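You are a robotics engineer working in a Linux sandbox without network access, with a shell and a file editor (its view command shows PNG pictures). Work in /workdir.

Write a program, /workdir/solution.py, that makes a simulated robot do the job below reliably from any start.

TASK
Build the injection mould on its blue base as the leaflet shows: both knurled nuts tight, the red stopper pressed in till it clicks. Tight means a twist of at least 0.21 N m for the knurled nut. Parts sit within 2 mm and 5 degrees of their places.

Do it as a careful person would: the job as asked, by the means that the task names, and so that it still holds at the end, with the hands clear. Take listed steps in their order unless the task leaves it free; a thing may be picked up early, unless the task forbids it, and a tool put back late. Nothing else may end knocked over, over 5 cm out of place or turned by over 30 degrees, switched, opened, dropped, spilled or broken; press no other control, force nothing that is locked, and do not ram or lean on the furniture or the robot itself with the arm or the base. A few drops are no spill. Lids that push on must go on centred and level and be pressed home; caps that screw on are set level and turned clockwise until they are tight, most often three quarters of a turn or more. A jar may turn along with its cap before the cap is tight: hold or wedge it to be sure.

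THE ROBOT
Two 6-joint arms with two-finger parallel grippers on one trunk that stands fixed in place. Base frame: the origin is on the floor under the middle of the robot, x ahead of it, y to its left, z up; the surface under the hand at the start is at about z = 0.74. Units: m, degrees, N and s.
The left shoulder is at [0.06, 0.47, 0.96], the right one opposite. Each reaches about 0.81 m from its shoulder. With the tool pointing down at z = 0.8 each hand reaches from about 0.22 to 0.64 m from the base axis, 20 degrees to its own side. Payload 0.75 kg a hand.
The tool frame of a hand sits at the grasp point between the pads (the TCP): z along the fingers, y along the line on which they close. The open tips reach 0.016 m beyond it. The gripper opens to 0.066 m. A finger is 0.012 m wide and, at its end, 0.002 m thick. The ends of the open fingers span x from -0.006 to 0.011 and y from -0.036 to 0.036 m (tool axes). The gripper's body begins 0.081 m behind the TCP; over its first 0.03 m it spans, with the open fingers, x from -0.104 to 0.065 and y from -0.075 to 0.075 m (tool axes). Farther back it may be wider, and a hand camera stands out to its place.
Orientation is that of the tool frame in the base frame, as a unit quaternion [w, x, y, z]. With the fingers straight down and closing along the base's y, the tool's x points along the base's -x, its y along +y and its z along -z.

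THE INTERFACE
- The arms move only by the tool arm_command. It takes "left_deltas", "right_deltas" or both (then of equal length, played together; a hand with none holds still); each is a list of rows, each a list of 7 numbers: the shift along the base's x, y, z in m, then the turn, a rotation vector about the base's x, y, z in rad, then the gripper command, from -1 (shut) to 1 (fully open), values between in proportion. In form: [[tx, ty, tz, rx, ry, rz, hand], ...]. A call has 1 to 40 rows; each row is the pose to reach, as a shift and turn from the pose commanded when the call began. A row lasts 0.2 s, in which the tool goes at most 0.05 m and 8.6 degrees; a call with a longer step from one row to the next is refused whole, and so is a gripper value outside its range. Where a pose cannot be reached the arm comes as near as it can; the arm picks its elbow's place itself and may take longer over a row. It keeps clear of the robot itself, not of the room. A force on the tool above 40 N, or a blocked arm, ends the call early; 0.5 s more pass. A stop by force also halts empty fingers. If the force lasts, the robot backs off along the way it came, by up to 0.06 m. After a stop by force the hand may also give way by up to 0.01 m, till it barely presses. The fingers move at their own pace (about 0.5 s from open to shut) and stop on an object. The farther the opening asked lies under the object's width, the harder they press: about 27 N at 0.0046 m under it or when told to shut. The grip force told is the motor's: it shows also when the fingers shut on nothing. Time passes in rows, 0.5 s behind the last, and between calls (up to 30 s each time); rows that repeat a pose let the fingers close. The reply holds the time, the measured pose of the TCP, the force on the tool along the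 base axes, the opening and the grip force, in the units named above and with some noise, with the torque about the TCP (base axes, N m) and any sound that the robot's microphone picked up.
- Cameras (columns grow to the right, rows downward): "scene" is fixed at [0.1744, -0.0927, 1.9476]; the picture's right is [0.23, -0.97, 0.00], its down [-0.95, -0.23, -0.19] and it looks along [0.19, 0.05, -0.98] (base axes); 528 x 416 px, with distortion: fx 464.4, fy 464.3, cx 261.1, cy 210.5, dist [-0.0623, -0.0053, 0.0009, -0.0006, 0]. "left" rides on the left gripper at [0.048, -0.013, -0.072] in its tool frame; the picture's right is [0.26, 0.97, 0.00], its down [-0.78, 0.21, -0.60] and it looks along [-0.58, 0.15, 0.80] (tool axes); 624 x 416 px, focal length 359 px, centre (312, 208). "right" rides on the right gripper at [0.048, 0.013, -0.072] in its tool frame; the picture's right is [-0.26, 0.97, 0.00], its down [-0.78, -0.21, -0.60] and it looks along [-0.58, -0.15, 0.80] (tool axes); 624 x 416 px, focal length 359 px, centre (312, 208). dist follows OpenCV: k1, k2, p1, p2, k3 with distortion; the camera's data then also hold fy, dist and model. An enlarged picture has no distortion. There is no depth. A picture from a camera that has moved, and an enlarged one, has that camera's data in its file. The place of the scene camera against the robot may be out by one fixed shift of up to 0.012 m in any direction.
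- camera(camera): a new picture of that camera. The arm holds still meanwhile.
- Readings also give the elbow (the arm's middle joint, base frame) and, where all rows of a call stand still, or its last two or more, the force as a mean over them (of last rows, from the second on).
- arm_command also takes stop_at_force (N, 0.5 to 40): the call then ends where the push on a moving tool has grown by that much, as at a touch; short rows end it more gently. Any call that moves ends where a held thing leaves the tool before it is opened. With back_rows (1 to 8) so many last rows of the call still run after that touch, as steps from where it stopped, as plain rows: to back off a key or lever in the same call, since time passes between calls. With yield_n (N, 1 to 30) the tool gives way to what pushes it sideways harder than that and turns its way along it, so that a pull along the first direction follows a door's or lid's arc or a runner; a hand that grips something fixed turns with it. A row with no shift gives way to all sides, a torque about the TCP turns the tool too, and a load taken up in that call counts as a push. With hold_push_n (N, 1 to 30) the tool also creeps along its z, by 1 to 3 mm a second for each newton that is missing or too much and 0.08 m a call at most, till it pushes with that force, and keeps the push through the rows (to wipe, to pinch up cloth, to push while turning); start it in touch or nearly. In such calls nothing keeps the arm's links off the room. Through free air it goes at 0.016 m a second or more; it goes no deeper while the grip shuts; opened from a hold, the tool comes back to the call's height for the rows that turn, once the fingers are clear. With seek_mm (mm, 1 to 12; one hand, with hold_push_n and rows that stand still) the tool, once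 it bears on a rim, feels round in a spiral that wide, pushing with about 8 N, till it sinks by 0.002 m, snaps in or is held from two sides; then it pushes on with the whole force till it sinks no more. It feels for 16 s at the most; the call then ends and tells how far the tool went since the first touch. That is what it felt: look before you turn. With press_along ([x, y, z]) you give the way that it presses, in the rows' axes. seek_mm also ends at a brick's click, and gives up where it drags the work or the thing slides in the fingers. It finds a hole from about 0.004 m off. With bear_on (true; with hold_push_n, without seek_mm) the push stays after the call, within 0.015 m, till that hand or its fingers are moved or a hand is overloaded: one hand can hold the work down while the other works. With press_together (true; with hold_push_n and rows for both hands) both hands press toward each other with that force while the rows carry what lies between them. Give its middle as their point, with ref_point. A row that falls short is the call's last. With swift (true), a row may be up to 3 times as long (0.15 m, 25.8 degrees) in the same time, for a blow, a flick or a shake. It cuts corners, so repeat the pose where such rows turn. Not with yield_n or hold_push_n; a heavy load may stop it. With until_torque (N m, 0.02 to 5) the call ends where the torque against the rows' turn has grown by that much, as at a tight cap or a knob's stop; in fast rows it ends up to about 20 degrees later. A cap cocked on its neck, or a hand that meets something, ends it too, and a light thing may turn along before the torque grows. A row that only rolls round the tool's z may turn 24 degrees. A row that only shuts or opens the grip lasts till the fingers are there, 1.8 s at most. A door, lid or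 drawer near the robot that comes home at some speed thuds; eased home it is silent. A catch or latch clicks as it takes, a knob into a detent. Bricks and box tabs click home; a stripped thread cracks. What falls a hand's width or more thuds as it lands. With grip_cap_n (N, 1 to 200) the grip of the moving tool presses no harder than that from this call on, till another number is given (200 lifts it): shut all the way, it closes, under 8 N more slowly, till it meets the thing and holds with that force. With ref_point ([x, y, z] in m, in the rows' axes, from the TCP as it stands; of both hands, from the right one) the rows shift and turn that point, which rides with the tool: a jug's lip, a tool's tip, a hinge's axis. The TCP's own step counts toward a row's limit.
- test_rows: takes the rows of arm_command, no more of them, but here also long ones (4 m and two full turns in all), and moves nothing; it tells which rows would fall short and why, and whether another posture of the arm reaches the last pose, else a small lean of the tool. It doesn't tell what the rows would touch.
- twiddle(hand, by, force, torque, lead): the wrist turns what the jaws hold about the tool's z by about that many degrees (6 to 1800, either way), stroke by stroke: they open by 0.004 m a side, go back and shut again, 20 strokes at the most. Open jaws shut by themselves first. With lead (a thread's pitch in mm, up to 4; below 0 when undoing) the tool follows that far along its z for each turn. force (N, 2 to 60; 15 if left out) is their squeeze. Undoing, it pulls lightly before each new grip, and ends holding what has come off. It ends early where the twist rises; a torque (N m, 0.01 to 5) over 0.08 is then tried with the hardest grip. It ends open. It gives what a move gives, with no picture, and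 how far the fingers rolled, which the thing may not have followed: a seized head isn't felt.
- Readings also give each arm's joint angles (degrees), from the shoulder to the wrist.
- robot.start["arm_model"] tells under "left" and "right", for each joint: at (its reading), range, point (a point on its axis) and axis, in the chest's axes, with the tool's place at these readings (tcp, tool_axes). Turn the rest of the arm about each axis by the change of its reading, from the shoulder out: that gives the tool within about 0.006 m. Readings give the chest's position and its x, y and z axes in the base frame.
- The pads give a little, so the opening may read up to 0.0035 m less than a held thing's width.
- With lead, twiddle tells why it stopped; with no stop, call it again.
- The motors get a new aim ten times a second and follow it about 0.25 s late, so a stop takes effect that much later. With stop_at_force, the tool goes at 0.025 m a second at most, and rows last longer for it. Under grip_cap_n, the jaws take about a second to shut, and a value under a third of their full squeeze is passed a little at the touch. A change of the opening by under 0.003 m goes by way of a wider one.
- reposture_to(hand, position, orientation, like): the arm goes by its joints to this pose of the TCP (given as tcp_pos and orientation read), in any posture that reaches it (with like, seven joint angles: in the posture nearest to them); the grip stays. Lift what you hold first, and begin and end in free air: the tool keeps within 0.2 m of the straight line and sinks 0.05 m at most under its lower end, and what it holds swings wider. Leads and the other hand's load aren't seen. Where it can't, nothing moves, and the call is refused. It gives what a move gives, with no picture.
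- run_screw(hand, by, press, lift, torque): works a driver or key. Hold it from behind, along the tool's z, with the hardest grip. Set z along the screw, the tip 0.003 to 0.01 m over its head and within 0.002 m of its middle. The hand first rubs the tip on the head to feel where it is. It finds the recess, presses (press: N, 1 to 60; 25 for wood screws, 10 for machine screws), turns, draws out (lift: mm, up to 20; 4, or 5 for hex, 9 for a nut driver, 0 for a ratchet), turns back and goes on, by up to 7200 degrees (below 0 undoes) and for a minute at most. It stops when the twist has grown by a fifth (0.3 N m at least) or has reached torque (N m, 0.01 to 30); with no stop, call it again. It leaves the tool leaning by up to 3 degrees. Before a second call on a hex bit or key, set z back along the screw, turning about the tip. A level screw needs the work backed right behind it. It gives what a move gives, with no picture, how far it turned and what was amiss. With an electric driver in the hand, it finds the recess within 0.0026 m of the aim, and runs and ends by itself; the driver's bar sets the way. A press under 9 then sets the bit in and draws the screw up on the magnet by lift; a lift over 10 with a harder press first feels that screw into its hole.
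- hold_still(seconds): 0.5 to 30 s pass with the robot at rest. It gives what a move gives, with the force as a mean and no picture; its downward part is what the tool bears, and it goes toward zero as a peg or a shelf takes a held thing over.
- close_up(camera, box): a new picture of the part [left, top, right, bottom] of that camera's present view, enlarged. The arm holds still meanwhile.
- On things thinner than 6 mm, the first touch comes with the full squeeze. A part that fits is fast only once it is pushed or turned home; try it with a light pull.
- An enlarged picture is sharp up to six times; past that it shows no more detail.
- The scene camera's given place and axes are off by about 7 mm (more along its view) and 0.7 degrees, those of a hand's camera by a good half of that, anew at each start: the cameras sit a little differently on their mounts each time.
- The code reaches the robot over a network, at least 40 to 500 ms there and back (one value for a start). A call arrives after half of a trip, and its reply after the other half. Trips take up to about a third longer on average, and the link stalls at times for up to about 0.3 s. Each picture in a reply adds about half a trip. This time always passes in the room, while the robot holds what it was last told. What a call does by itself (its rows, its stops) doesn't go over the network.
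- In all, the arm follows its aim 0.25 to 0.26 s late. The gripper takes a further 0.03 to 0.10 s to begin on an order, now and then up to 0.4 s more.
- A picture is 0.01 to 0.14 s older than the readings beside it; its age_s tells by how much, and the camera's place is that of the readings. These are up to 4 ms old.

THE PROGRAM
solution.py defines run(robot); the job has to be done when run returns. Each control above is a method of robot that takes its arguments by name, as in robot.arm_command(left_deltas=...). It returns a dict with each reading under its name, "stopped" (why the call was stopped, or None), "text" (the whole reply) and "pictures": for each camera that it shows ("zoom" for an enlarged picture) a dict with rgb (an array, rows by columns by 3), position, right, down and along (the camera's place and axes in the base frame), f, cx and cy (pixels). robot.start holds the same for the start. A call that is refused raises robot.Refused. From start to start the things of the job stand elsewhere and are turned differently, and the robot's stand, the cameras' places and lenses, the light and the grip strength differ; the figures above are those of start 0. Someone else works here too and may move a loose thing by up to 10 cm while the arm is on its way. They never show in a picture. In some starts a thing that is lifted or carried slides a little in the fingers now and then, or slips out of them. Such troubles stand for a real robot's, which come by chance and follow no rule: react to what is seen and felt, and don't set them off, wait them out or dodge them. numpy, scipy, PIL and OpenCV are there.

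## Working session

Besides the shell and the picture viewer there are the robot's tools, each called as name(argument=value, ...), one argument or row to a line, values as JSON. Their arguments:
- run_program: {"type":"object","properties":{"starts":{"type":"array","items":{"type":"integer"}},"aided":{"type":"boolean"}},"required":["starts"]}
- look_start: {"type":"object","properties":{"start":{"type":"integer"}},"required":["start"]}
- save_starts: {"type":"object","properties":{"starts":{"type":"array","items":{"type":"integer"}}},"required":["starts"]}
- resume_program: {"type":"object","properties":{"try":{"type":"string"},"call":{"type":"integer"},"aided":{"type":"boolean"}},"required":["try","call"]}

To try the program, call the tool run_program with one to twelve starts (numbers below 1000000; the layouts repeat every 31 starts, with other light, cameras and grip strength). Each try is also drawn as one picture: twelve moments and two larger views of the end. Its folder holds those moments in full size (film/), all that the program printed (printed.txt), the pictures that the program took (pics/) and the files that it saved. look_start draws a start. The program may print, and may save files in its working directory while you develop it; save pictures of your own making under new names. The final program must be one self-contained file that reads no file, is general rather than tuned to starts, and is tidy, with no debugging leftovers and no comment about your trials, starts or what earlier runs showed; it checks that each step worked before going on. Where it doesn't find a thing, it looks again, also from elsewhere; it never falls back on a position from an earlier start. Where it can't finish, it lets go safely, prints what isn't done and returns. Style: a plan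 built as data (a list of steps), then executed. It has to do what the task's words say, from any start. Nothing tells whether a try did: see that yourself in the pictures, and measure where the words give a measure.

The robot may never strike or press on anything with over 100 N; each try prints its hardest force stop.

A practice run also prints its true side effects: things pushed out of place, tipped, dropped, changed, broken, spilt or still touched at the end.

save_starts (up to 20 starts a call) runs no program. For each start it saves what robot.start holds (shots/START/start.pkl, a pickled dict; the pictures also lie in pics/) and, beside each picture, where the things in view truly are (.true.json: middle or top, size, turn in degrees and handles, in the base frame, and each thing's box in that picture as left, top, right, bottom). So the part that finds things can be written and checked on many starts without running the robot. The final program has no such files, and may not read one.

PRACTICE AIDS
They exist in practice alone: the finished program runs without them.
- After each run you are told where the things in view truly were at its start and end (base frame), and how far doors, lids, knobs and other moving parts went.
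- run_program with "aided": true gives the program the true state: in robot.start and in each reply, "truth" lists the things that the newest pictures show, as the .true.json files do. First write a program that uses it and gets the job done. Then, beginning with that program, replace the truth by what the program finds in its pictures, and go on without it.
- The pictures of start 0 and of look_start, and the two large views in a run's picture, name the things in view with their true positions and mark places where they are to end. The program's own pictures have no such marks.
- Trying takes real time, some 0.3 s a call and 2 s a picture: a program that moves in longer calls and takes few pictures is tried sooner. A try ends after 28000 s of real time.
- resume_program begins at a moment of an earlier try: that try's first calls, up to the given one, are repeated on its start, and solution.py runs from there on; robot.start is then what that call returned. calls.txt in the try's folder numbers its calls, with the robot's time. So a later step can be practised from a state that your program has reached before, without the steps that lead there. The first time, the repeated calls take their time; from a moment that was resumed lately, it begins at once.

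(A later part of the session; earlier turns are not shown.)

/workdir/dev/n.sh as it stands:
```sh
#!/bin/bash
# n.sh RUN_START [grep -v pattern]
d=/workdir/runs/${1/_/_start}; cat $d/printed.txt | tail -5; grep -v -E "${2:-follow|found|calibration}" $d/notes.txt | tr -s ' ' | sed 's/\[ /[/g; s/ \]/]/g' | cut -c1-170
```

```bash
cd /workdir && cat src/i_plan.py | sed -n '1,68p;89,222p'; cat src/j_scene.py src/k_steps.py
```

```text
# ---------------------------------------------------------------- planning grasps and ways

PLAY = 10 * MM     # how much wider than a part the fingers open for it
REGRASP = 2.5      # the cost of putting a part down and taking it up again
NEVER = 1e3        # the cost of what cannot be done

Grasps = namedtuple("Grasps", "poses girths costs")
Station = namedtuple("Station", "frames rise cost lean", defaults=[62 * DEG])  # equal poses of a part, how far it must rise from there
Move = namedtuple("Move", "arm girth pick target frame")  # the tool's pose at the pick; the next station, and the part's pose there


def box_skin(ranges, step):
    grid = np.stack(np.meshgrid(*[np.linspace(a, b, int((b - a) / step) + 2) for a, b in ranges]), -1).reshape(-1, len(ranges))
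    return grid[np.isclose(grid[:, :, None], ranges).any((1, 2))]


@functools.lru_cache(None)
def body_points(side):
    """Points on the gripper behind its fingers: rail, camera and its stalk, motor, bracket and wrist."""
    camera = side * 14.5 + np.array([-13, 13])
    boxes = (((-24, 18), (-77, 77), (-100, -72)), ((40, 66), camera, (-93, -67)), ((18, 40), camera / 2, (-95, -76)),
             ((-42, 15), (-25, 25), (-140, -87)), ((-125, -60), (-35, 35), (-150, -97)), ((-60, 35), (-40, 40), (-230, -140)))
    return np.vstack([box_skin(box, 10 if box[2][1] > -90 else 14) for box in boxes]) * MM


@functools.lru_cache(None)
def finger_points(girth):
    """Points on the space that the fingers sweep as they close on a part."""
    sections, points = np.vstack([FINGER, (-75, -22, 18, 8, 30)])[::-1], []
    for z in (*range(16, -10, -3), *range(-12, -75, -7)):
        back, front, inner, outer = (np.interp(z, sections[:, 0], column) for column in sections.T[1:])
        ring = box_skin(((back, front), (girth / 2 / MM + inner + 1, (girth + PLAY) / 2 / MM + outer)), 6)
        points += [np.c_[ring * [1, side], np.full(len(ring), z)] for side in (-1, 1)]
    return np.vstack(points) * MM


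def grasp(point, lean, behind=4 * MM, pad=TIP[0]):
    """The tool's pose with the point between its pads, that far behind their tips."""
    return pose(hand_turn(0, lean), point) @ shift((-pad, 0, behind - TIP[2]))


@functools.lru_cache(None)
def grasps_of(kind):
    """The ways to hold a part across its y axis; also a spacer block across x, a short round part by its ends, a plate from any side."""
    bottom, top = kind.shape.rods[-1][3:] if kind.round else np.array([-0.5, 0.5]) * kind.size[2]
    sides = [(0, 2 * kind.shape.rods[-1][2] if kind.round else kind.size[1])] + [(90, kind.size[0])] * (kind is SPACER)
    leans = np.arange(-45, 46, 5) if kind.plate else np.arange(-180, 180, 5)
    depths = [(depth, behind) for depth, behind in ((3, 2), (3.5, 3.5), (5.5, 4), (8, 2), (8, 6), (10, 4), (11, 6.5), (20, 4))
              if depth * MM < (0.4 if kind is STOPPER else 0.56) * (top - bottom)]
    depths += list(itertools.product((12, 22, 32), (-1, 0.2, 1.5))) * (kind is PIN)
    enough = 3.5 if kind.round and kind is not PIN else 2  # how far the tips should pass the point that they hold
    asides = (0, -8, 8, -16, 16, -22, 22) if kind.plate else (0,)
    found = []
    for (turn, girth), lean, (depth, behind), aside in itertools.product(sides, leans, depths, asides):
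        point = (aside * MM, 0, top - depth * MM if abs(lean) <= 90 else bottom + depth * MM)
        loose = 8 / (depth + behind) + 0.4 * max(0, enough - behind) + abs(aside) * (0.01 + 0.15 * kind.mass)
        head_hidden = kind is PIN and lean < -15
        found.append((pose(rot(Z * turn * DEG)) @ grasp(point, lean * DEG, behind * MM, 0 if kind is NUT else TIP[0]), round(girth, 4),
                      loose + 0.3 * (girth > 0.03) + 1.5 * head_hidden))
    if kind.round and 0.015 < kind.size[2] < 0.04:
        found.append((pose(rot(X * 90 * DEG)) @ grasp(0 * X, 0, 3 * MM), round(kind.size[2], 4), 1.5))
    for roll, lean in itertools.product((90, 180, 270) * int(kind.plate), range(-60, 61, 5)):
        found.append((pose(rot(X * roll * DEG)) @ grasp(2 * MM * Z, lean * DEG, 2.5 * MM), round(kind.size[1 if roll == 180 else 2], 4), 3))
    return Grasps(*map(np.array, zip(*found)))




def route(arms, kind, stations, goals, relief):
    """The first move on the cheapest way of a part from the first station to one of the goals, or None."""
    grasps = grasps_of(kind)

    def rate(station, relief=None):
        tools = (station.frames[:, None] @ kind.spins).reshape(-1, 1, 4, 4) @ grasps.poses
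        return tools, np.array([tool_costs(arm, tools, grasps.girths, station.rise, relief, station.lean) for arm in arms]) + (grasps.costs + station.cost) / 2

    checked = {0: rate(stations[0], relief)}
    costs = np.array([(checked.get(k) or rate(station))[1].min(1).ravel() for k, station in enumerate(stations)])
    while True:
        totals, ways, options = np.r_[0, np.full(len(stations) - 1, NEVER)], [[0]] * len(stations), []
        for _ in range(4):
            taken = totals[:, None] + costs
            brought = taken.min(0) + costs + REGRASP
            totals, ways = brought.min(1), [ways[before] + [k] for k, before in enumerate(taken.argmin(0)[brought.argmin(1)])]
            options += [(totals[goal], ways[goal]) for goal in goals]
        total, way = min(options, default=(NEVER, []))
        if total >= NEVER:
            return None
        if all(k in checked for k in way):
            arm, index = divmod((costs[0] + costs[way[1]]).argmin(), len(grasps.costs))
            pick, place = (tools[own[arm, :, index].argmin(), index] for tools, own in (checked[0], checked[way[1]]))
            note("  route", kind.name, way, total, arms[arm].hand, "lean %d %d" % tuple(angle_between(t[:3, 2], -Z) / DEG for t in (pick, place)), "slack %d %d" % tuple(arms[arm].linkage.slack(t) / MM for t in (pick, place)), "roll %d %d" % tuple(arms[arm].angles(t)[5] / DEG for t in (pick, place)), "tip", carry(grasps.poses[index], [0.0025, 0, 0.016]) / MM, "checked", len(checked), len(stations))
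            return Move(arms[arm], grasps.girths[index], pick, way[1], place @ inv(pick) @ stations[0].frames[0])
        for k in set(way) - set(checked):
            checked[k] = rate(stations[k], relief)
            costs[k] = checked[k][1].min(1).ravel()


def cheapest_pose(arm, stations, relief):
    """The best pose at one of the stations for the part as the arm holds it now, or None."""
    options = [(NEVER, None)]
    for station in stations:
        frames = (station.frames[:, None, None] @ arm.held.flips[:, None] @ arm.held.spins).reshape(-1, 4, 4)
        costs = tool_costs(arm, shift(3 * MM * Z) @ frames @ inv(arm.grip), arm.girth, station.rise, relief, station.lean + 3 * DEG)
        options.append((costs.min() + station.cost, frames[costs.argmin()]))
    return min(options, key=lambda option: option[0])[1]


def dragged(frame, point, step, count):
    """The poses of a plate as a point of it is drawn on by so many equal steps."""
    frames = [frame]
    for _ in range(count):
        lever = frames[-1][:3, :3] @ point * [1, 1, 0]
        frames.append(shift(step) @ about(carry(frames[-1], point), np.cross(lever, step) / (0.039 ** 2 + lever @ lever)) @ frames[-1])
    return np.array(frames)


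def drag_for(arms, kind, frame, bench, relief):
    """How shut fingers in a hole can draw a plate to where it can be grasped: the arm, its two poses, and the plate's new pose."""
    grasps = grasps_of(kind)
    handy = grasps.poses[grasps.costs < grasps.costs.min() + 0.4]

    def ease(frame, relief=None):
        tools = (frame @ kind.spins[:, None] @ handy).reshape(-1, 4, 4)
        return min(tool_costs(arm, tools, grasps.girths[0], 0.03, relief, 22 * DEG).min() for arm in arms)

    options, floor = [], TABLE + (10 if frame[2, 3] - kind.size[2] / 2 > TABLE + 2 * MM else 2) * MM
    for x, way in itertools.product(kind.hooks, spokes(24)):
        hole = np.array([x * MM, 0, np.sign(frame[2, 2]) * (kind.size[2] / 2 - 6 * MM)])
        frames = dragged(frame, hole, 0.01 * way, 12)
        fouled = [np.sum(relief.under(carry(end, kind.points), 5) > floor) for end in frames]
        for count, end in enumerate(frames[1:], 1):
            if fouled[count] > 0.9 * fouled[count - 1] or inland(carry(inv(bench), end[:3, 3])) < 0.022:
                break
            uneven = np.ptp(relief.under(end[:3, 3] + 0.015 * spokes(8))) > MM or relief.under(end[:3, 3]) != relief.under(frame[:3, 3])
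            flat = kind.resting(level(end)[:3, :3], np.r_[end[:2, 3], relief.under(end[:3, 3])])
            options.append((ease(flat) + 0.03 * count + uneven + 0.01 * fouled[count], flat, carry(frame, hole), carry(end, hole) + 0.006 * way))
    turns = np.array([pose(hand_turn(yaw * DEG, lean * DEG)) @ shift(-TIP - lean / 8 * MM * X)  # leaning fingers dip their lower corner
                      for yaw in range(0, 360, 15) for lean in range(0, 41, 5)])
    drags = [(NEVER, None)]
    for cost, end, *places in sorted(options, key=lambda option: option[0])[:40]:
        cost += ease(end, relief) - ease(end)
        for arm in arms:
            costs = sum(tool_costs(arm, shift(place) @ turns, 0.0, 0.02, relief) for place in places) / 2
            drags.append((cost + costs.min(), (arm, *(shift(place) @ turns[costs.argmin()] for place in places), end)))
    note("  drag", len(options), min(drag[0] for drag in drags))
    return min(drags, key=lambda drag: drag[0])[1]


def pillar_hold(arm, base, site, relief):
    """The tool's pose against the base for drawing it by the pillar on the arm's own side, or None."""
    outward = np.sign(-arm.linkage.side * base[1, 0])
    holds = np.array([pose(rot(Z * (heading(-outward * X) + yaw * DEG)), 0.058 * outward * X) @ grasp(z * Z, lean * DEG, 8 * MM)
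                      for yaw in range(-70, 71, 10) for lean in range(25, 61, 5) for z in (-0.01, 0.005, 0.02, 0.035)])
    costs = tool_costs(arm, base @ holds, PILLAR + 6 * MM, 0.03, relief) + tool_costs(arm, site @ holds, PILLAR, 0.03) + 20 * holds[:, 2, 3]
    note("  hold", costs.min(), holds[costs.argmin()][:3, 2:].T.ravel())
    return holds[costs.argmin()] if costs.min() < NEVER / 2 else None


def free_stations(kind, frame, bench, relief):
    """Places where a part could rest on the table or a tray, near either arm and between them. A plate that is upright stays so."""
    groups = list(lies(kind))[:1 if kind.plate and kind.like(frame, np.eye(4))[2, 2] > 0.7 else None]
    places = np.stack(np.mgrid[0.24:0.66:0.015, -0.56:0.62:0.015, 0:1], -1).reshape(-1, 3)
    places[:, 2] = relief.under(places)
    places = places[(relief.under(places, 12) < TABLE + 0.01) & (inland(carry(inv(bench), places)) > 0.02 + kind.size.max() / 2)]
    crowded = sum(relief.under(places[:, None] + radius * spokes(16), 12).max(1) > TABLE + 0.06 for radius in (0.03, 0.05, 0.07))
    risks, stations = 0.2 * crowded + 20 * np.maximum(0.09 - inland(carry(inv(bench), places)), 0), []
    for turn in itertools.chain(*groups):
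        footprint = places[:, None] + box_skin([(-size / 2 - 0.004, size / 2 + 0.004) for size in kind.size], 0.012) @ turn.T
        lowest = relief.under(footprint).min(1) + MM
        costs = NEVER * (relief.under(footprint, 8).max(1) > lowest) + 0.7 * (relief.under(footprint, 24).max(1) > TABLE + 0.01) + risks
        unsteady = kind in (SPRUE, STOPPER) and turn[2, 2] > 0.5
        for anchor in [(x, side * y) for x, y in ((0.42, 0.27), (0.36, 0.1), (0.46, 0.11), (0.42, 0.04)) for side in (-1, 1)]:
            best = (costs + 8 * np.linalg.norm((places[:, :2] - anchor) * [0.6, 1], axis=1)).argmin()
            if costs[best] < NEVER:
                stations.append(Station(kind.resting(turn, places[best])[None], 0.03, costs[best] + 1.5 * unsteady))
                costs[best] = NEVER
    return stations


def way_to(arm, goal, bench, relief):
    """The rows that take the tool up, across just clear of all that is in the way, and down to the goal. A load stays over the table."""
    points = np.vstack([body_points(arm.linkage.side), finger_points(round(arm.width, 3)), finger_points(round(arm.opening, 3)), arm.cargo])
    shares = np.linspace(0, 1, 41)
    direct = np.array([arm.sight.tool(q) for q in arm.q + shares[:, None] * (arm.angles(goal) - arm.q)])
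    inward = (arm.linkage.shoulder - direct[:, :3, 3]) * [1, 1, 0] * np.minimum(4 * np.minimum(shares, 1 - shares), 1)[:, None]
    options = []
    for detour in (0, 0.08, 0.16, 0.28, -0.08, -0.16):
        tools = direct.copy()
        tools[:, :3, 3] += detour * inward
        need = np.maximum(0.018 - relief.clearance(tools, points, 18), 0)
        lift = np.minimum(np.maximum.accumulate(need), np.maximum.accumulate(need[::-1])[::-1])
        passed = np.r_[0, np.cumsum([norm(gap(a, b) * [1, 1, 0, 0.3, 0.3, 0.3]) for a, b in zip(tools[1:], tools)])]
        lift = (lift - 0.6 * np.maximum(np.abs(passed - passed[:, None]) - 0.02, 0)).max(1)
        tools[:, 2, 3] += lift
        brink = min(inland(carry(inv(bench), (tools @ arm.grip)[:, :3, 3])).min(), 0.07) if arm.held else 0
        options.append((lift.max() + 0.25 * abs(detour) - 2 * brink - 10 * min(arm.linkage.slack(tools).min(), 0.006), tools))
    tools = min(options, key=lambda option: option[0])[1]
    legs = [(arm.line(arm.tool, tools[0]), 0.7), ([arm.angles(tool) for tool in tools], 1.0), (arm.line(tools[-1], goal), 0.6)]
    return [q for leg, speed in legs if np.ptp(leg, axis=0).max() > 0.2 * DEG for q in arm.timed(leg, speed)] or [arm.angles(goal)]


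# ---------------------------------------------------------------- what is known of the bench

class Part:
    """A loose part. One that was seen only just now is recognised again more readily."""

    def __init__(self, kind, frame, fresh=False):
        self.kind, self.frame, self.fresh = kind, frame, fresh


class Scene:
    """The fixed things, the mould as far as it is built, the loose parts, and those that are missing."""

    def __init__(self, bench, leaflet):
        self.bench, self.floors = bench, [(bench.trays.blocks(), np.eye(4))]
        self.fixtures = [(bench.trays.pegs(), np.eye(4)), (LEAFLET, leaflet)]
        self.base, self.placed = None, False  # the pose of the mould's base, and whether it stands within easy reach
        self.fitted = []                      # the seats that are filled
        self.loose = [Part(PIN, PIN.resting(np.eye(3), place)) for place in bench.pins]
        self.missing = [Part(kind, None) for kind in KINDS + TWINS if kind is not PIN]
        self.decoys = [carry(leaflet, y * Y) for y in np.linspace(-0.21, 0.21, 19)]  # places where a part only seems to be

    def mould(self):
        shape = Shape().join(BASE.shape, np.eye(4))
        for seat in self.fitted:
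            shape.join(seat.kind.shape, seat.frame)
        return shape

    def standing(self):
        """The base's pose, set flat on the table."""
        return BASE.resting(level(self.base)[:3, :3], np.r_[self.base[:2, 3], TABLE])

    def target(self, seat):
        return level(self.base @ seat.frame)

    def parts(self, but=None):
        """The kind and the pose of each part whose place is known."""
        built = [(BASE, np.eye(4))] + [(seat.kind, seat.frame) for seat in self.fitted]
        return ([(kind, self.base @ frame) for kind, frame in built if not self.lacks(BASE)]
                + [(part.kind, part.frame) for part in self.loose if part is not but])

    def things(self, but=None):
        return self.fixtures + [(kind.shape, frame) for kind, frame in self.parts(but)]

    def relief(self, but=None, also=()):
        """What is in the way; a mould that has gone missing may stand anywhere near its old place."""
        astray = [(Shape().rod(340, -63, 63), self.base)] * (self.lacks(BASE) and self.base is not None)
        return Relief(self.floors + self.things(but) + astray + [(TRUNK, np.eye(4)), *also])

    def seat(self, part, seat):
        self.loose.remove(part)
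        self.fitted.append(seat)

    def unseat(self, seat):
        """Counts a fitted part as loose again, and gives it."""
        self.fitted.remove(seat)
        self.loose.append(Part(seat.kind, self.target(seat), True))
        return self.loose[-1]

    def seats_of(self, kind):
        return [seat for seat in self.fitted if seat.kind is kind]

    def lacks(self, kind):
        return any(part.kind is kind for part in self.missing)

    def lose(self, part):
        self.loose = [other for other in self.loose if other is not part]
        self.missing.append(part)
        self.decoys += [part.frame[:3, 3]] * part.fresh

    def search(self, views, parts, least=LIKELY):
        """Takes up those of the missing parts that the views show, also on other parts; gives the doubtful ones."""
        paints, doubtful = {part.kind.paint for part in parts}, []
        floors = [(kind.shape.blocks(), frame) for kind, frame in self.parts() if not kind.round and kind.paint not in paints]
        others = [(kind.shape if kind.round or kind.paint in paints else kind.shape.pegs(), frame) for kind, frame in self.parts()]
        known = self.fixtures + [(shape, frame) for shape, frame in others if shape.solids()]
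        search = Search(views, self.bench.frame, self.floors + floors, known, self.decoys)
        for kind, frame, merit in search.find([part.kind for part in parts], least):
            note("found", kind.name, frame[:3, 3] / MM, "tilt %d" % (angle_between(frame[:3, 2], Z) / DEG), merit, **(dict(view=views[-1].frame, items=[(kind.name, frame)]) if len(parts) < 3 else {}))
            part = next(part for part in parts if part.kind is kind and part in self.missing)
            self.missing.remove(part)
            if kind is BASE:
                self.base, self.placed = BASE.like(frame, frame if self.base is None else self.base), False
            else:
                part.frame, part.fresh = frame @ FLIP if kind is NUT and frame[2, 2] < 0 else frame, len(parts) < 4
                self.loose.append(part)
                doubtful += [part] * bool(merit < SURE)
        return doubtful

    def match_mould(self, view, spread, screens=()):
        """The best fit of the mould within about spread of its last place, also if it has turned."""
        guesses = [nudge(self.standing(), np.r_[0 * X, turn * DEG * Z]) for turn in range(-30, 31, 5)]
        found = max((locate(self.mould(), guess, view, stiffness(50, 50, 1.5, 0.3, 0.3, 5), spread, screens) for guess in guesses),
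                    key=lambda f: f.score * (f.support > 40))
        note("matched mould", found.score, found.support, gap(found.frame, self.base) / np.repeat([MM, DEG], 3))
        return found if found.score > 0.45 and found.support > 40 else None

    def search_mould(self, view, part):
        """Takes up the missing base, with what is built on it, if the view shows it."""
        if found := self.match_mould(view, 0.1):
            self.missing.remove(part)
            self.base, self.placed = found.frame, norm(gap(found.frame, self.base) * [1, 1, 0, 0, 0, 0.06]) < 0.012

    def lane(self, site):
        """The floor that the base sweeps on its way to a site, with a margin, as a tall thing."""
        corners = np.array([(x, y, z) for x, y in pair(0.104, 0.064) for z in (-0.06, -0.04)])
        return Shape().hull(np.vstack([carry(frame, corners) for frame in (self.base, site)]) / MM), np.eye(4)

    def in_lane(self, site):
        planes = self.lane(site)[0].hulls[0][1]
        planes = planes[np.abs(planes[:, 2]) < 0.5]
        return [part for part in self.loose if (carry(part.frame, part.kind.points) @ planes[:, :3].T + planes[:, 3]).max(1).min() < 0]

    def site_cost(self, arms, site):
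        """How awkward it is to build at a site: the plates that go deep and both nuts need an upright hand."""
        total = 0
        for x, z, favoured, weight in ((0, 0.1, 0, 3), (-0.058, 0.145, 1, 1), (0.058, 0.145, 1, 1)):
            tool = pose(DOWN, np.r_[carry(site, x * X)[:2], TABLE + z])
            total += weight * min(0.015 / max(arm.linkage.slack(tool) - 0.004, 1e-4) + 0.7 * (k != favoured) for k, arm in enumerate(arms))
        return total

    def best_site(self, arms):
        """Where between the trays the mould is best built; None if it does well where it stands."""
        base, corners, sites = self.standing(), np.array([(x, y, 0) for x, y in pair(0.09, 0.05)]), []
        for x, y, yaw in itertools.product(np.arange(-0.145, 0.02, 0.012), np.arange(-0.03, 0.031, 0.01), (-102, -96, -90, -84, -78)):
            local = pose(rot(Z * yaw * DEG), (x, y, base[2, 3] - TABLE))
            if off_trays(carry(local, corners)).min() > 0.009 and inland(carry(local, corners)).min() > 0.012:
                sites.append(BASE.like(self.bench.frame @ local, base))
        options = [(self.site_cost(arms, site) + 0.3 + 0.15 * len(self.in_lane(site)) + norm(gap(site, base)), site)
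                   for site in sorted(sites, key=lambda site: self.site_cost(arms, site))[:60]]
        return min([(self.site_cost(arms, base), None)] + options, key=lambda option: option[0])[1]


class Seat(namedtuple("Seat", "kind x z gates")):
    """Where a part belongs (mm along the mould, and of its underside over the table), and the heights at
    which it has to slip over or into something on its way down."""

    @property
    def frame(self):
        return self.kind.resting(np.eye(3), np.array([self.x * MM, 0, self.z * MM + BASE.points[:, 2].min()]))

    def stations(self, base):
        """The seat, and places just over it from which a part that is well guided slides home by itself."""
        flips, lean = (self.kind.flips[:1], 3) if self.kind is NUT else (self.kind.flips, 62)
        return [Station(shift(Z * short * MM) @ base @ self.frame @ flips, (self.gates[0] + 8 - self.z - short) * MM, 0.4 * short, lean * DEG)
                for short in (0, 3, 6, 9) if short <= max(0, self.gates[-1] - self.z - 15)]
```

View /workdir/runs/033_start1005/film.png

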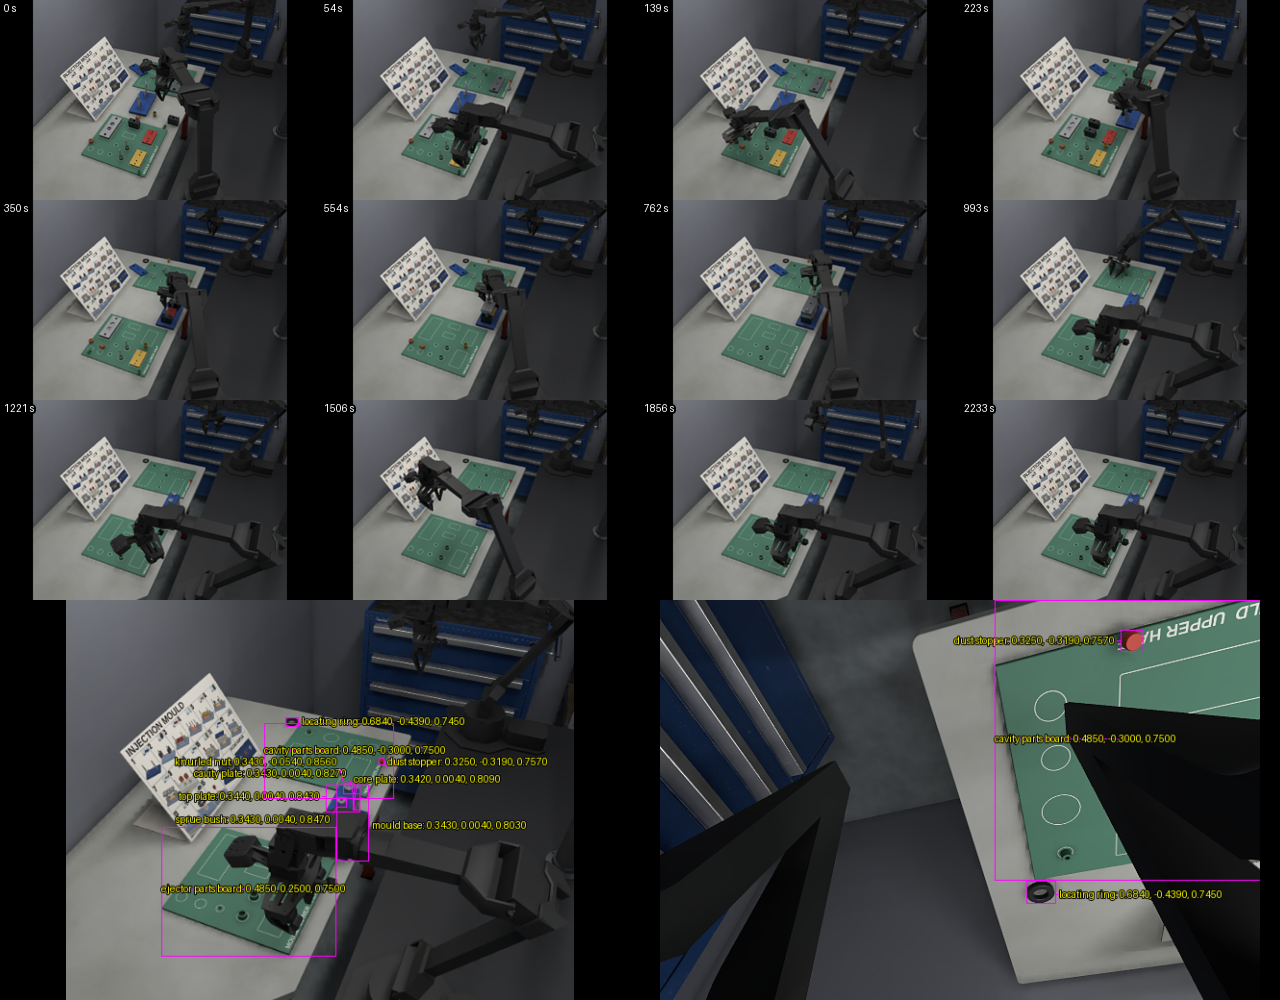

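```bash
cd /workdir && cat dev/tools.py | head -60; sed -n '1,80p' dev/rec.py; cat src/e_parts.py; grep -n "class Relief" -A45 src/*.py | cut -d- -f3- | head -60
```

```text
import glob,pickle,sys,json,time
def load(*names):
    g=sys.modules['__main__'].__dict__
    for f in sorted(glob.glob('/workdir/src/*.py')):
        if not names or f.split('/')[-1][0] in names: exec(compile(open(f).read(),f,'exec'),g)
    return g
import numpy as np,cv2
np.set_printoptions(suppress=True,linewidth=200,precision=3)
def draw(view,items,scale=1,im=None):
    g=sys.modules['__main__'].__dict__
    if im is None: im=cv2.resize((255*(view.rgb/255.)**0.7).astype(np.uint8),None,fx=scale,fy=scale,interpolation=cv2.INTER_CUBIC)
    for k,(sh,T) in enumerate(items):
        t=g['Trace'](view,sh,T)
        for p in (t.pixels+0.5)*scale-0.5: cv2.circle(im,(int(p[0]*16),int(p[1]*16)),12,[(255,0,255),(0,255,255),(255,255,0)][k%3],-1,cv2.LINE_AA,4)
    return im
def show(ims,cols=3,scale=1,out='/tmp/m.png'):
    sys.path.insert(0,'/workdir');from mont import mont
    mont(ims,out,cols,scale)
def truth(s):
    return json.load(open(f'/workdir/shots/{s%31}/pics/000_scene.true.json'))['things']
def pic(run,n,dark=True):
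    g=sys.modules['__main__'].__dict__
    f=glob.glob(f'/workdir/runs/{run}/pics/{n}*.png')[0]
    c=json.load(open(f[:-3]+'json'));c['rgb']=cv2.imread(f)[...,::-1];v=g['View'](c)
    if dark:
        m=(v.rgb.max(2)>42).astype(np.uint8);v.free=cv2.erode(m|cv2.morphologyEx(m,cv2.MORPH_CLOSE,np.ones((35,35),np.uint8)),np.ones((7,7),np.uint8))
    return v
def measure(build,par,obs,sig=1.5,reaches=(12,8,6,4,3,3,2),pri=(20,20,20,8,8,8)):
    """obs: list of [view,frame]; returns refined params"""
    from scipy.spatial import cKDTree
    g=sys.modules['__main__'].__dict__
    names=list(par);x0=np.array([par[k] for k in names],float);x=x0.copy();n=len(x);P=g['stiffness'](*pri)
    for reach in reaches:
      for wd in (0.7,0.45):
        sh=build(**dict(zip(names,x)));shs=[build(**dict(zip(names,x+0.01*np.eye(n)[k]))) for k in range(n)]
        N=n+6*len(obs);H=np.zeros((N,N));b=np.zeros(N);H[:n,:n]=np.eye(n)/sig**2;b[:n]=(x0-x)/sig**2;sc=[]
        for i,(v,T) in enumerate(obs):
            t=g['Trace'](v,sh,T,getattr(v,'screens',()));t.search(reach);w,tr=t.misses(T,reach*wd);J=np.zeros((len(w),N));J[:,n+6*i:n+6*i+6]=t.slopes(T)
            eye=g['carry'](g['inv'](T),v.eye)
            for k,s2 in enumerate(shs):
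                o=s2.outline(eye,v.focal*1e-3>2.8*np.linalg.norm(eye))[:,:3];d,j=cKDTree(o).query(t.local);ok=d<5e-5
                J[:,k]=ok*((v.pixels(g['carry'](T,o[j]))-t.pixels)*t.across).sum(1)/0.01
            W=J.T*tr*t.weight/(reach*wd*.8)**2;H+=W@J;b+=W@w;H[n+6*i:n+6*i+6,n+6*i:n+6*i+6]+=P;sc.append((t.misses(T,2)[1]*t.weight).sum()/t.weight.sum())
        d=np.linalg.solve(H,b);x+=d[:n]
        for i,o in enumerate(obs): o[1]=g['nudge'](o[1],d[n+6*i:n+6*i+6])
    sd=np.sqrt(np.diag(np.linalg.inv(H)))[:n]
    print(' '.join(f'{k}={a:.2f}({s:.2f})' for k,a,s in zip(names,x,sd)),'score',np.round(np.mean(sc),3),len(sc))
    return build(**dict(zip(names,x)))
import os
if os.path.exists('/tmp/m.png'): os.remove('/tmp/m.png')
def runlog(d):
    """[(call, kwargs, reply)], notes; reply pictures carry 'file'"""
    if not d.startswith('/'): d='/workdir/runs/'+d
    log,notes=pickle.load(open(d+'/log.pkl','rb'))
    files=sorted([f for f in glob.glob(d+'/pics/*.png') if not f.split('/')[-1].startswith('000_')],key=lambda f:int(f.split('/')[-1].split('_')[0]));k=0
    for n,kw,r in log:
        if isinstance(r,str): continue
        for c,p in r['pictures'].items():
            if n=='start': p['file']=f'{d}/pics/000_{c}.png'
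            else: p['file']=files[k] if k<len(files) else None;k+=1


import pickle as _pickle, time as _time, traceback as _tb
class _Rec:
    def __init__(s,robot):
        s._r=robot;s.start=robot.start;s.Refused=robot.Refused;s.log=[('start',{},s._strip(robot.start))];s.t=0
    def _strip(s,r):
        r={k:v for k,v in r.items()}
        r['pictures']={c:{k:v for k,v in p.items() if k!='rgb'} for c,p in r.get('pictures',{}).items()};return r
    def __getattr__(s,n):
        def f(**kw):
            try: r=getattr(s._r,n)(**kw)
            except s._r.Refused as e:
                s.log.append((n,kw,str(e)));raise
            s.log.append((n,kw,s._strip(r)));s.t=r.get('time_s',s.t)
            if r.get('pictures'): _S['pics']+=1
            if r.get('truth'): _S['truth']=r['truth']
            return r
        return f
_S={'pics':0,'notes':[],'lines':[]}
def note(*a,**kw):
    txt=' '.join(np.array2string(x,precision=2,suppress_small=True,max_line_width=300) if isinstance(x,np.ndarray) else '%.2f'%x if isinstance(x,float) else str(x) for x in a)
    r=_S.get('rec')
    _S['lines'].append('%6.1f c%d p%d %s'%(r.t,len(r.log)-1,_S['pics'],txt) if r else txt)
    if _S.get('echo'): print(_S['lines'][-1])
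    if kw: _S['notes'].append((len(r.log)-1 if r else 0,_S['pics'],txt,kw))
_run=run
def run(robot):
    r=_S['rec']=_Rec(robot);t=_time.time();c=_time.process_time()
    try: _run(r)
    except Exception: print(_tb.format_exc()[-900:]);note(_tb.format_exc())
    finally:
        note('real %.0f s cpu %.0f s'%(_time.time()-t,_time.process_time()-c))
        _pickle.dump((r.log,_S['notes']),open('log.pkl','wb'));open('notes.txt','w').write('\n'.join(_S['lines'])+'\n')
def _dump(f):
    s=f.scene;P=lambda L:[(p.kind.name,p.frame,p.fresh) for p in L]
    if s is None: return None
    T=_S.get('truth') or [];b=[t for t in T if t['name']=='mould base']
    if len(s.fitted)>_S.get('n',0):
        for t in T:
            if b and t['name']==list(s.fitted)[-1].kind.name and norm(np.subtract(t['centre'],b[0]['centre'])[:2])<.1: note('  TRUE',t['name'],(np.subtract(t['centre'],b[0]['centre'])@s.standing()[:3,:3])[:2]/MM,(np.array(t['foot_top_z'])-.74)/MM,t['tilt'],t['yaw']-b[0]['yaw'])
    _S['n']=len(s.fitted)
    return _pickle.dumps(dict(arms=[(a.linkage.errors,a.sight.mount,a.sight.backdrop[0],a.adrift,a.opening,a.aim,a.q,a.width) for a in f.arms],bench=(s.bench.frame,s.bench.trays.hulls,s.bench.trays.rods,s.bench.pins),leaflet=s.fixtures[1][1],base=s.base,placed=s.placed,fitted=[(k.kind.name,k.x) for k in s.fitted],loose=P(s.loose),missing=P(s.missing)))
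def _seats(): return [s.act.keywords['seat'] for s in PLAN if hasattr(s.act,'keywords')]


# ---------------------------------------------------------------- the parts

FLIP = pose(rot(np.pi * X))


class Kind:
    """A kind of part. Its frame lies in its middle, with x along the mould and z up; a fingertip fits into its hooks."""

    def __init__(self, name, paint, shape, reversible=False, hooks=()):
        self.name, self.paint, self.reversible, self.hooks, self.round = name, paint, reversible, hooks, not shape.hulls
        heights = shape.edges[:, 2]
        self.shape = Shape().join(shape, shift(-Z * (heights.min() + heights.max()) / 2))
        self.points = self.shape.skin()
        self.size = np.ptp(self.points, axis=0)
        self.plate, self.mass = self.size[0] > 0.08, 2600 * self.size.prod()
        self.spins = np.array([pose(rot(Z * angle * DEG)) for angle in range(0, 360, 15 if self.round else 180)])
        self.flips = np.array([np.eye(4), FLIP][:1 + reversible])

    def like(self, frame, other):
        """Of the poses in which the part looks as it does at frame, the one nearest to the other pose."""
        frames = (frame @ self.flips[:, None] @ self.spins).reshape(-1, 4, 4)
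        frame = frames[(frames[:, :3, :3] * other[:3, :3]).sum((1, 2)).argmax()]
        return pose(rot(swing(other[:3, 2], frame[:3, 2])) @ other[:3, :3], frame[:3, 3]) if self.round else frame

    def resting(self, turn, place):
        """The pose with that turn in which the part's lowest point is level with the place."""
        return pose(turn, place - Z * (self.points @ turn[2]).min())


def tube(outer, inner, height, chamfer, inner_chamfer):
    return Shape().rod(outer, 0, height, (chamfer, chamfer)).holes(MIDDLE, inner, height, 0, inner_chamfer)


MIDDLE = pair(0)
PILLAR = 12 * MM
BASE = Kind("mould base", "blue", Shape().block(178.6, 99.3, 15.8, (0, 0, 1.8)).rod(12, 18, 105, (None, None), pair(58))
            .rod(7.95, 109, 126, (None, 1.1), pair(58)).rod(6, 18, 60, (None, 1), pair(34))
            .rod(6, 18, 27, (None, 1), pair(58, 19)).hull([(x, y, z) for x, y in pair(87, 47) for z in (0, 2)]))
SPACER = Kind("spacer block", "black", Shape().block(26, 55.9, 42.8).holes(MIDDLE, 13.4, 42.8, 0).holes(pair(0, 19), 7.3, 42.8, 0), True)
EJECTOR = Kind("ejector plate", "red", Shape().block(86, 49.9, 10).holes(pair(34), 7.3, 10, 0).holes(pair(17), 13.4, 10))
PIN = Kind("ejector pin", "steel", Shape().rod(11.8, 0, 4, (0.6, 0)).rod(6, 4, 63, (None, 1)))
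PIN_LIE = 92.8 * DEG  # how far a pin is tipped when it lies on its head and its point
PIN_HEAD = Shape().rod(11.8, -31.5, -27.5)
RETAINER = Kind("retainer plate", "yellow", Shape().block(86, 50, 9).holes(pair(34) + pair(17), 6.9, 9, 0), True)
SPRING = Kind("return spring", "green", Shape().rod(13.55, 0.8, 22.2).holes(MIDDLE, 8.5, 22.2, 0.8), True)
CORE = Kind("core plate", "steel", Shape().block(142, 56, 16).holes(pair(58), 12.6, 16, 0).holes(pair(17), 22.6, 16)
            .holes(pair(17), 7, None, 0), hooks=(-17, 17))
INSERT = Kind("core insert", "orange", tube(22.05, 7.1, 18, 1.2, 1), True)
CAVITY = Kind("cavity plate", "steel", Shape().block(142, 56, 20).holes(pair(58), 18.6, 20, 0).holes(MIDDLE, 10.7, 20)
              .holes(pair(17), 23, None, 0), hooks=(-58, 58))
BUSH = Kind("guide bush", "yellow", tube(17.55, 13.3, 31, 0.9, 0), True)
TOP = Kind("top plate", "blue", Shape().block(142, 56, 12).holes(pair(58), 19, 12, 0).holes(MIDDLE, 11, 12, 0), True, (-58, 58))
NUT = Kind("knurled nut", "steel", tube(27.8, 8.6, 14, 1, 0.6), True)
SPRUE = Kind("sprue bush", "steel", Shape().rod(9.6, 0, 18.5, (1, None)).rod(24, 18.5, 32, (0, 1)).holes(MIDDLE, 5.4, 32, None, 1))
RING = Kind("locating ring", "black", tube(44, 24.8, 10, 1, 1), True)
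STOPPER = Kind("dust stopper", "red", Shape().rod(5, 0, 7.2, (0.8, None)).rod(15.6, 7.2, 20, (0.9, 0.9)))
KINDS = (BASE, CORE, CAVITY, TOP, EJECTOR, RETAINER, SPACER, RING, INSERT, BUSH, STOPPER, SPRING, NUT, SPRUE, PIN)
TWINS = (SPACER, INSERT, BUSH, SPRING, NUT, PIN)
HOLLOWS = {EJECTOR: (13.4, True), CORE: (22.6, True), CAVITY: (23, False)}  # how wide a plate's two are (mm), and whether they belong on top
src/g_find.py:9:class Relief:
    """The height of the highest thing over each square of a grid on the table."""

    STEP, CORNER, CELLS = 1.5 * MM, np.array([0.0, -0.8]), (700, 1100)

    def __init__(self, things):
        self.heights = np.full(self.CELLS, TABLE, np.float32)
        solids = [carry(frame, corners) for shape, frame in things for corners in shape.solids()]
        for corners in sorted(solids, key=lambda c: c[:, 2].max()):
            fill(self.heights, ((corners[:, :2] - self.CORNER) / self.STEP)[:, ::-1], float(corners[:, 2].max()))
        self.grown = {0: self.heights}

    def under(self, points, margin=0):
        """The greatest height within margin (mm) of each point."""
        if margin not in self.grown:
            self.grown[margin] = cv2.dilate(self.heights, disc(2 * round(margin * MM / self.STEP) + 1))
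        cells = np.clip(((points[..., :2] - self.CORNER) / self.STEP + 0.5).astype(int), 0, np.subtract(self.CELLS, 1))
        return self.grown[margin][cells[..., 0], cells[..., 1]]

    def clearance(self, frames, points, margin):
        """How far the points, carried by each of the frames, could sink before they touch."""
        points = points @ np.swapaxes(frames[..., :3, :3], -1, -2) + frames[..., None, :3, 3]
        return (points[..., 2] - self.under(points, margin)).min(-1)


def disc(across):
    return cv2.getStructuringElement(cv2.MORPH_ELLIPSE, (int(across) // 2 * 2 + 1,) * 2)


def painted(view, kind):
    """Which pixels have the paint of that kind of part, in patches that are not too thin for it."""
    paint, thinnest = key = kind.paint, 3.2 if kind is PIN else 6 if kind.paint == "steel" else 2
    if key not in view.masks:
        table, trays = view.backdrop
        red, green, blue = cv2.split(np.log((cv2.blur(view.tone, (3, 3)) - 15) / (table - 15)).astype(np.float32))
        a, b, light = red - green, green - blue, (red + green + blue) / 3
        scale = view.focal * MM / (view.eye[2] - TABLE + 0.03)
        if paint in HUES:
            x, y = np.divide(HUES[paint], norm(HUES[paint]) ** 2)
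            mask = (a * x + b * y > 0.45) & (np.abs(b * x - a * y) < 0.3 * (a * x + b * y)) & ((paint != "green") | (b > 0.235))
        elif paint == "black":
            mask = (light < -0.45) & (np.abs(b) < 0.14) & (a < 0.12) & (a > np.where(light < -1.1, -0.36, -0.12))
        else:
            sharp = (cv2.morphologyEx(light, cv2.MORPH_GRADIENT, disc(3)) > 0.07).astype(np.uint8)
            apart, on_trays = cv2.morphologyEx(sharp, cv2.MORPH_CLOSE, disc(9 * scale)), view.silhouette(trays, np.eye(4)) > 0
            mask = (np.abs(a + 0.02) < 0.13) & (np.abs(b + 0.03) < 0.1) & (light > -1.0) & ((apart > 0) | on_trays | (cv2.blur(b, (5, 5)) < -0.028))
```

```bash
cd /workdir && grep -h " site " runs/03[123]_*/notes.txt runs/02[89]_*/notes.txt | grep -c None; grep -E " site " runs/033_*/notes.txt | awk '{$2=$3=$4=""; print}' | cut -c1-150 | sort -u -k1,1; dev/n.sh 033_1009 "follow|roll [-0-9]+ at|calibration" | awk '$1>261 && $1<1090' | cut -c1-150 | head -70
```

```text
4
runs/033_start1000/notes.txt:    site [341.29 10.61 803.9 ] from [513.25 -28.32 804.02]
runs/033_start1001/notes.txt:    site [391.13 2.57 803.9 ] from [547.88 -43.4 803.05]
runs/033_start1002/notes.txt:    site [391.27 42.25 803.9 ] from [562.2 30.99 803.59]
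runs/033_start1003/notes.txt:    site [331.08 -2.55 803.9 ] from [513.28 -10.1 803.96]
runs/033_start1004/notes.txt:    site [354.33 6.1 803.9 ] from [503.84 -5.12 804.14]
runs/033_start1005/notes.txt:    site [337.96 4.99 803.9 ] from [518.07 -32.69 804.05]
runs/033_start1006/notes.txt:    site [341.47 44.79 803.9 ] from [509.29 58.09 804.07]
runs/033_start1007/notes.txt:    site [307.07 52.22 803.9 ] from [441.18 11.27 804.59]
runs/033_start1008/notes.txt:    site [398.25 40.09 803.9 ] from [559.95 27.43 803.25]
runs/033_start1009/notes.txt:    site None from [ 443.54 -137.32 804.13]
runs/033_start1010/notes.txt:    site [396.89 24.27 803.9 ] from [559.57 22.29 803.75]
runs/033_start998/notes.txt:    site [ 350.13 -105.45 803.9 ] from [499.77 -68.9 803.96]
 261.9 c104 p32 confirm ejector pin 0.48 [5.82 -2.55 0.6 -0.05 0. 0.]
 261.9 c104 p32 TROUBLE Trouble('the ejector pin has moved')
 261.9 c104 p32 STEP stand the first ejector pin on its head 2
 261.9 c104 p32 route ejector pin [0, 1] 5.22 left lean 59 59 slack 218 24 roll -143 -82 tip [3.46 0. 8.5] checked 2 2
 266.3 c106 p33 confirm ejector pin 0.49 [0.54 0.12 -0.08 -0.09 -0.06 0.]
 270.6 c108 p33 settled 1.00 [0.74 0.34 1.77 -0.26 0. 0.03]
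 274.5 c110 p33 gripped ejector pin 4.90 of 6.00 21.50
 274.5 c110 p33 vantage 0.21 0.21 [0. 0. 0. 0.]
 282.1 c112 p34 grip ejector pin 0.70 [0.76 0.01 -2.13 -0.12 -0.87 0.19]
 282.1 c113 p35 mould 0.61 89.98 [-3.21 0.36 -0.46 0.28 0.1 -0.55]
 288.1 c115 p35 gauge [-8.99 -0.18 26.31]
 293.3 c118 p35 settled 1.05 [-0.14 -0.15 0.31 -0.01 0.04 -0.21]
 296.1 c119 p35 sunk [0.72 -1.13 27.86]
 301.2 c122 p35 settled 1.05 [0.29 -0.38 1.36 -0.13 0.11 -0.12]
 304.0 c123 p35 sunk [0.23 -2.84 27.98]
 309.2 c126 p35 settled 1.05 [-0.07 0.04 1.99 -0.2 -0.06 -0.32]
 312.1 c127 p35 sunk [0.7 -1.9 27.86]
 314.1 c129 p36 grip ejector pin 0.71 [0.22 -0.18 -1.23 -0.02 -0.31 0.03]
 314.1 c130 p37 mould 0.68 206.00 [0.08 -0.26 -0.13 -0.12 0.05 0.25]
 319.6 c132 p37 gauge [-8.31 -1.43 28.72]
 326.8 c136 p37 settled 1.09 [-0.22 0.17 -1.85 0.69 -0.6 -0.69]
 329.3 c137 p37 sunk [1.64 -0.39 27.1]
 336.0 c141 p37 settled 1.09 [-0.52 0.28 -0.65 -0.11 0.14 0.11]
 338.7 c142 p37 sunk [-0.14 -1.4 27.63]
 345.5 c146 p37 settled 1.09 [-0.55 -0.19 -0.51 0.08 0.37 0.02]
 348.2 c147 p37 sunk [1.81 -1.03 27.]
 350.2 c149 p38 grip ejector pin 0.76 [-0.09 -0.14 -0.52 0.08 -0.86 -0.13]
 350.2 c150 p39 mould 0.65 177.04 [0.02 0.02 -0.16 0.02 -0.06 -0.06]
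 356.0 c152 p39 gauge [-8.55 -0.29 28.]
 361.2 c155 p39 settled 1.05 [-0.15 -0.13 -1.6 -0.09 -0. -0.33]
 363.7 c156 p39 sunk [0.94 -0.77 24.37]
 367.7 c159 p40 matched mould 0.18 16.60 [12.77 8.12 2.56 -0.04 -0.07 -31.17]
 367.7 c159 p40 mould 0.46 14.58 [0.45 -0.6 -0. -0.12 0.11 0.03]
 367.7 c159 p40 seated ejector pin 0.39 [-0.25 -0.07 0.88 0.95 -0.48 0.]
 372.2 c161 p41 mould 0.51 20.37 [1.62 -0.23 -0.45 -0. 0.04 0.1]
 372.2 c161 p41 seated ejector pin 0.34 [0.03 0.38 -1.74 -0.68 -0.06 -0.]
 372.2 c161 p41 TROUBLE Trouble('the ejector pin does not sit right')
 402.3 c168 p44 found ejector pin [289.63 190.76 767.65] tilt 143 0.31
 417.8 c171 p45 confirm ejector pin 0.17 [-5.47 -1.41 -0.1 2.18 -1.55 -1.37]
 417.8 c171 p45 found ejector pin [306.79 4.26 744.61] tilt 92 0.30
 427.9 c173 p46 confirm ejector pin 0.36 [-1.64 2.06 -0.03 -0.02 -2.36 0.4]
 427.9 c173 p46 STEP stand the first ejector pin on its head 3
 427.9 c173 p46 route ejector pin [0, 1] 5.20 left lean 59 59 slack 227 25 roll -146 -82 tip [3.46 0. 8.5] checked 2 2
 439.4 c175 p47 confirm ejector pin 0.58 [4.63 -3.25 1.13 -0.16 -0.06 0.]
 443.5 c177 p47 settled 1.00 [0.86 1.26 0.7 0.17 0.13 0.15]
 447.4 c179 p47 gripped ejector pin 4.90 of 6.00 22.40
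 447.4 c179 p47 vantage 0.21 0.21 [0. 0. 0. 0.]
 455.0 c181 p48 grip ejector pin 0.68 [0.74 -0.14 -0.59 -0.06 -1. 0.1]
 455.0 c182 p49 matched mould 0.25 8.92 [9.59 9.13 -1.08 0.07 -0.07 -29.96]
 455.0 c182 p49 mould 0.42 16.37 [0.4 -0.9 -2.62 0.01 0.08 0.03]
 462.4 c184 p49 gauge [-7.99 -3.67 34.65]
 489.4 c199 p49 settled 1.60 [1.03 -1.08 4.93 -0.42 -0.27 -0.35]
 492.5 c200 p49 sunk [2.82 -4.85 36.39]
 519.8 c215 p49 settled 1.60 [0.87 -1.48 4.77 -0.06 -0.55 -0.55]
 522.9 c216 p49 sunk [2.07 -5.16 36.42]
 550.5 c231 p49 settled 1.60 [1.1 -1.13 4.87 -0.57 -0.05 -0.09]
 553.7 c232 p49 sunk [2.15 -3.91 36.36]
 555.8 c234 p50 grip ejector pin 0.73 [-0.05 -0.04 -0.52 -0.02 0.05 0.04]
 555.8 c235 p51 mould 0.45 115.95 [-1.02 0.35 0.94 -0.24 0.01 0.19]
 562.0 c237 p51 gauge [-4.76 -1.62 36.05]
 588.5 c252 p51 settled 1.60 [0.73 -1.2 4.1 -0.24 -0.29 -0.27]
 591.7 c253 p51 sunk [2.76 -2.49 35.46]
 618.3 c268 p51 settled 1.60 [1.3 -1.25 3.95 -0.81 0.29 0.09]
 621.5 c269 p51 sunk [0.62 -4.28 35.65]
 647.8 c284 p51 settled 1.60 [0.58 -1.21 4.22 -0.24 -0.24 -0.43]
 651.0 c285 p51 sunk [2.33 -4.69 35.79]
 653.1 c287 p52 grip ejector pin 0.74 [-0.03 -0.05 -0.34 0.01 0.48 -0.01]
 653.1 c288 p53 mould 0.49 124.85 [-0.64 0.18 -0.22 -0.04 0.01 0.1]
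 659.5 c290 p53 gauge [-1.79 0.53 36.2]
 686.0 c305 p53 settled 1.60 [1.03 -0.62 4.85 -0.2 -0.15 0.08]
```

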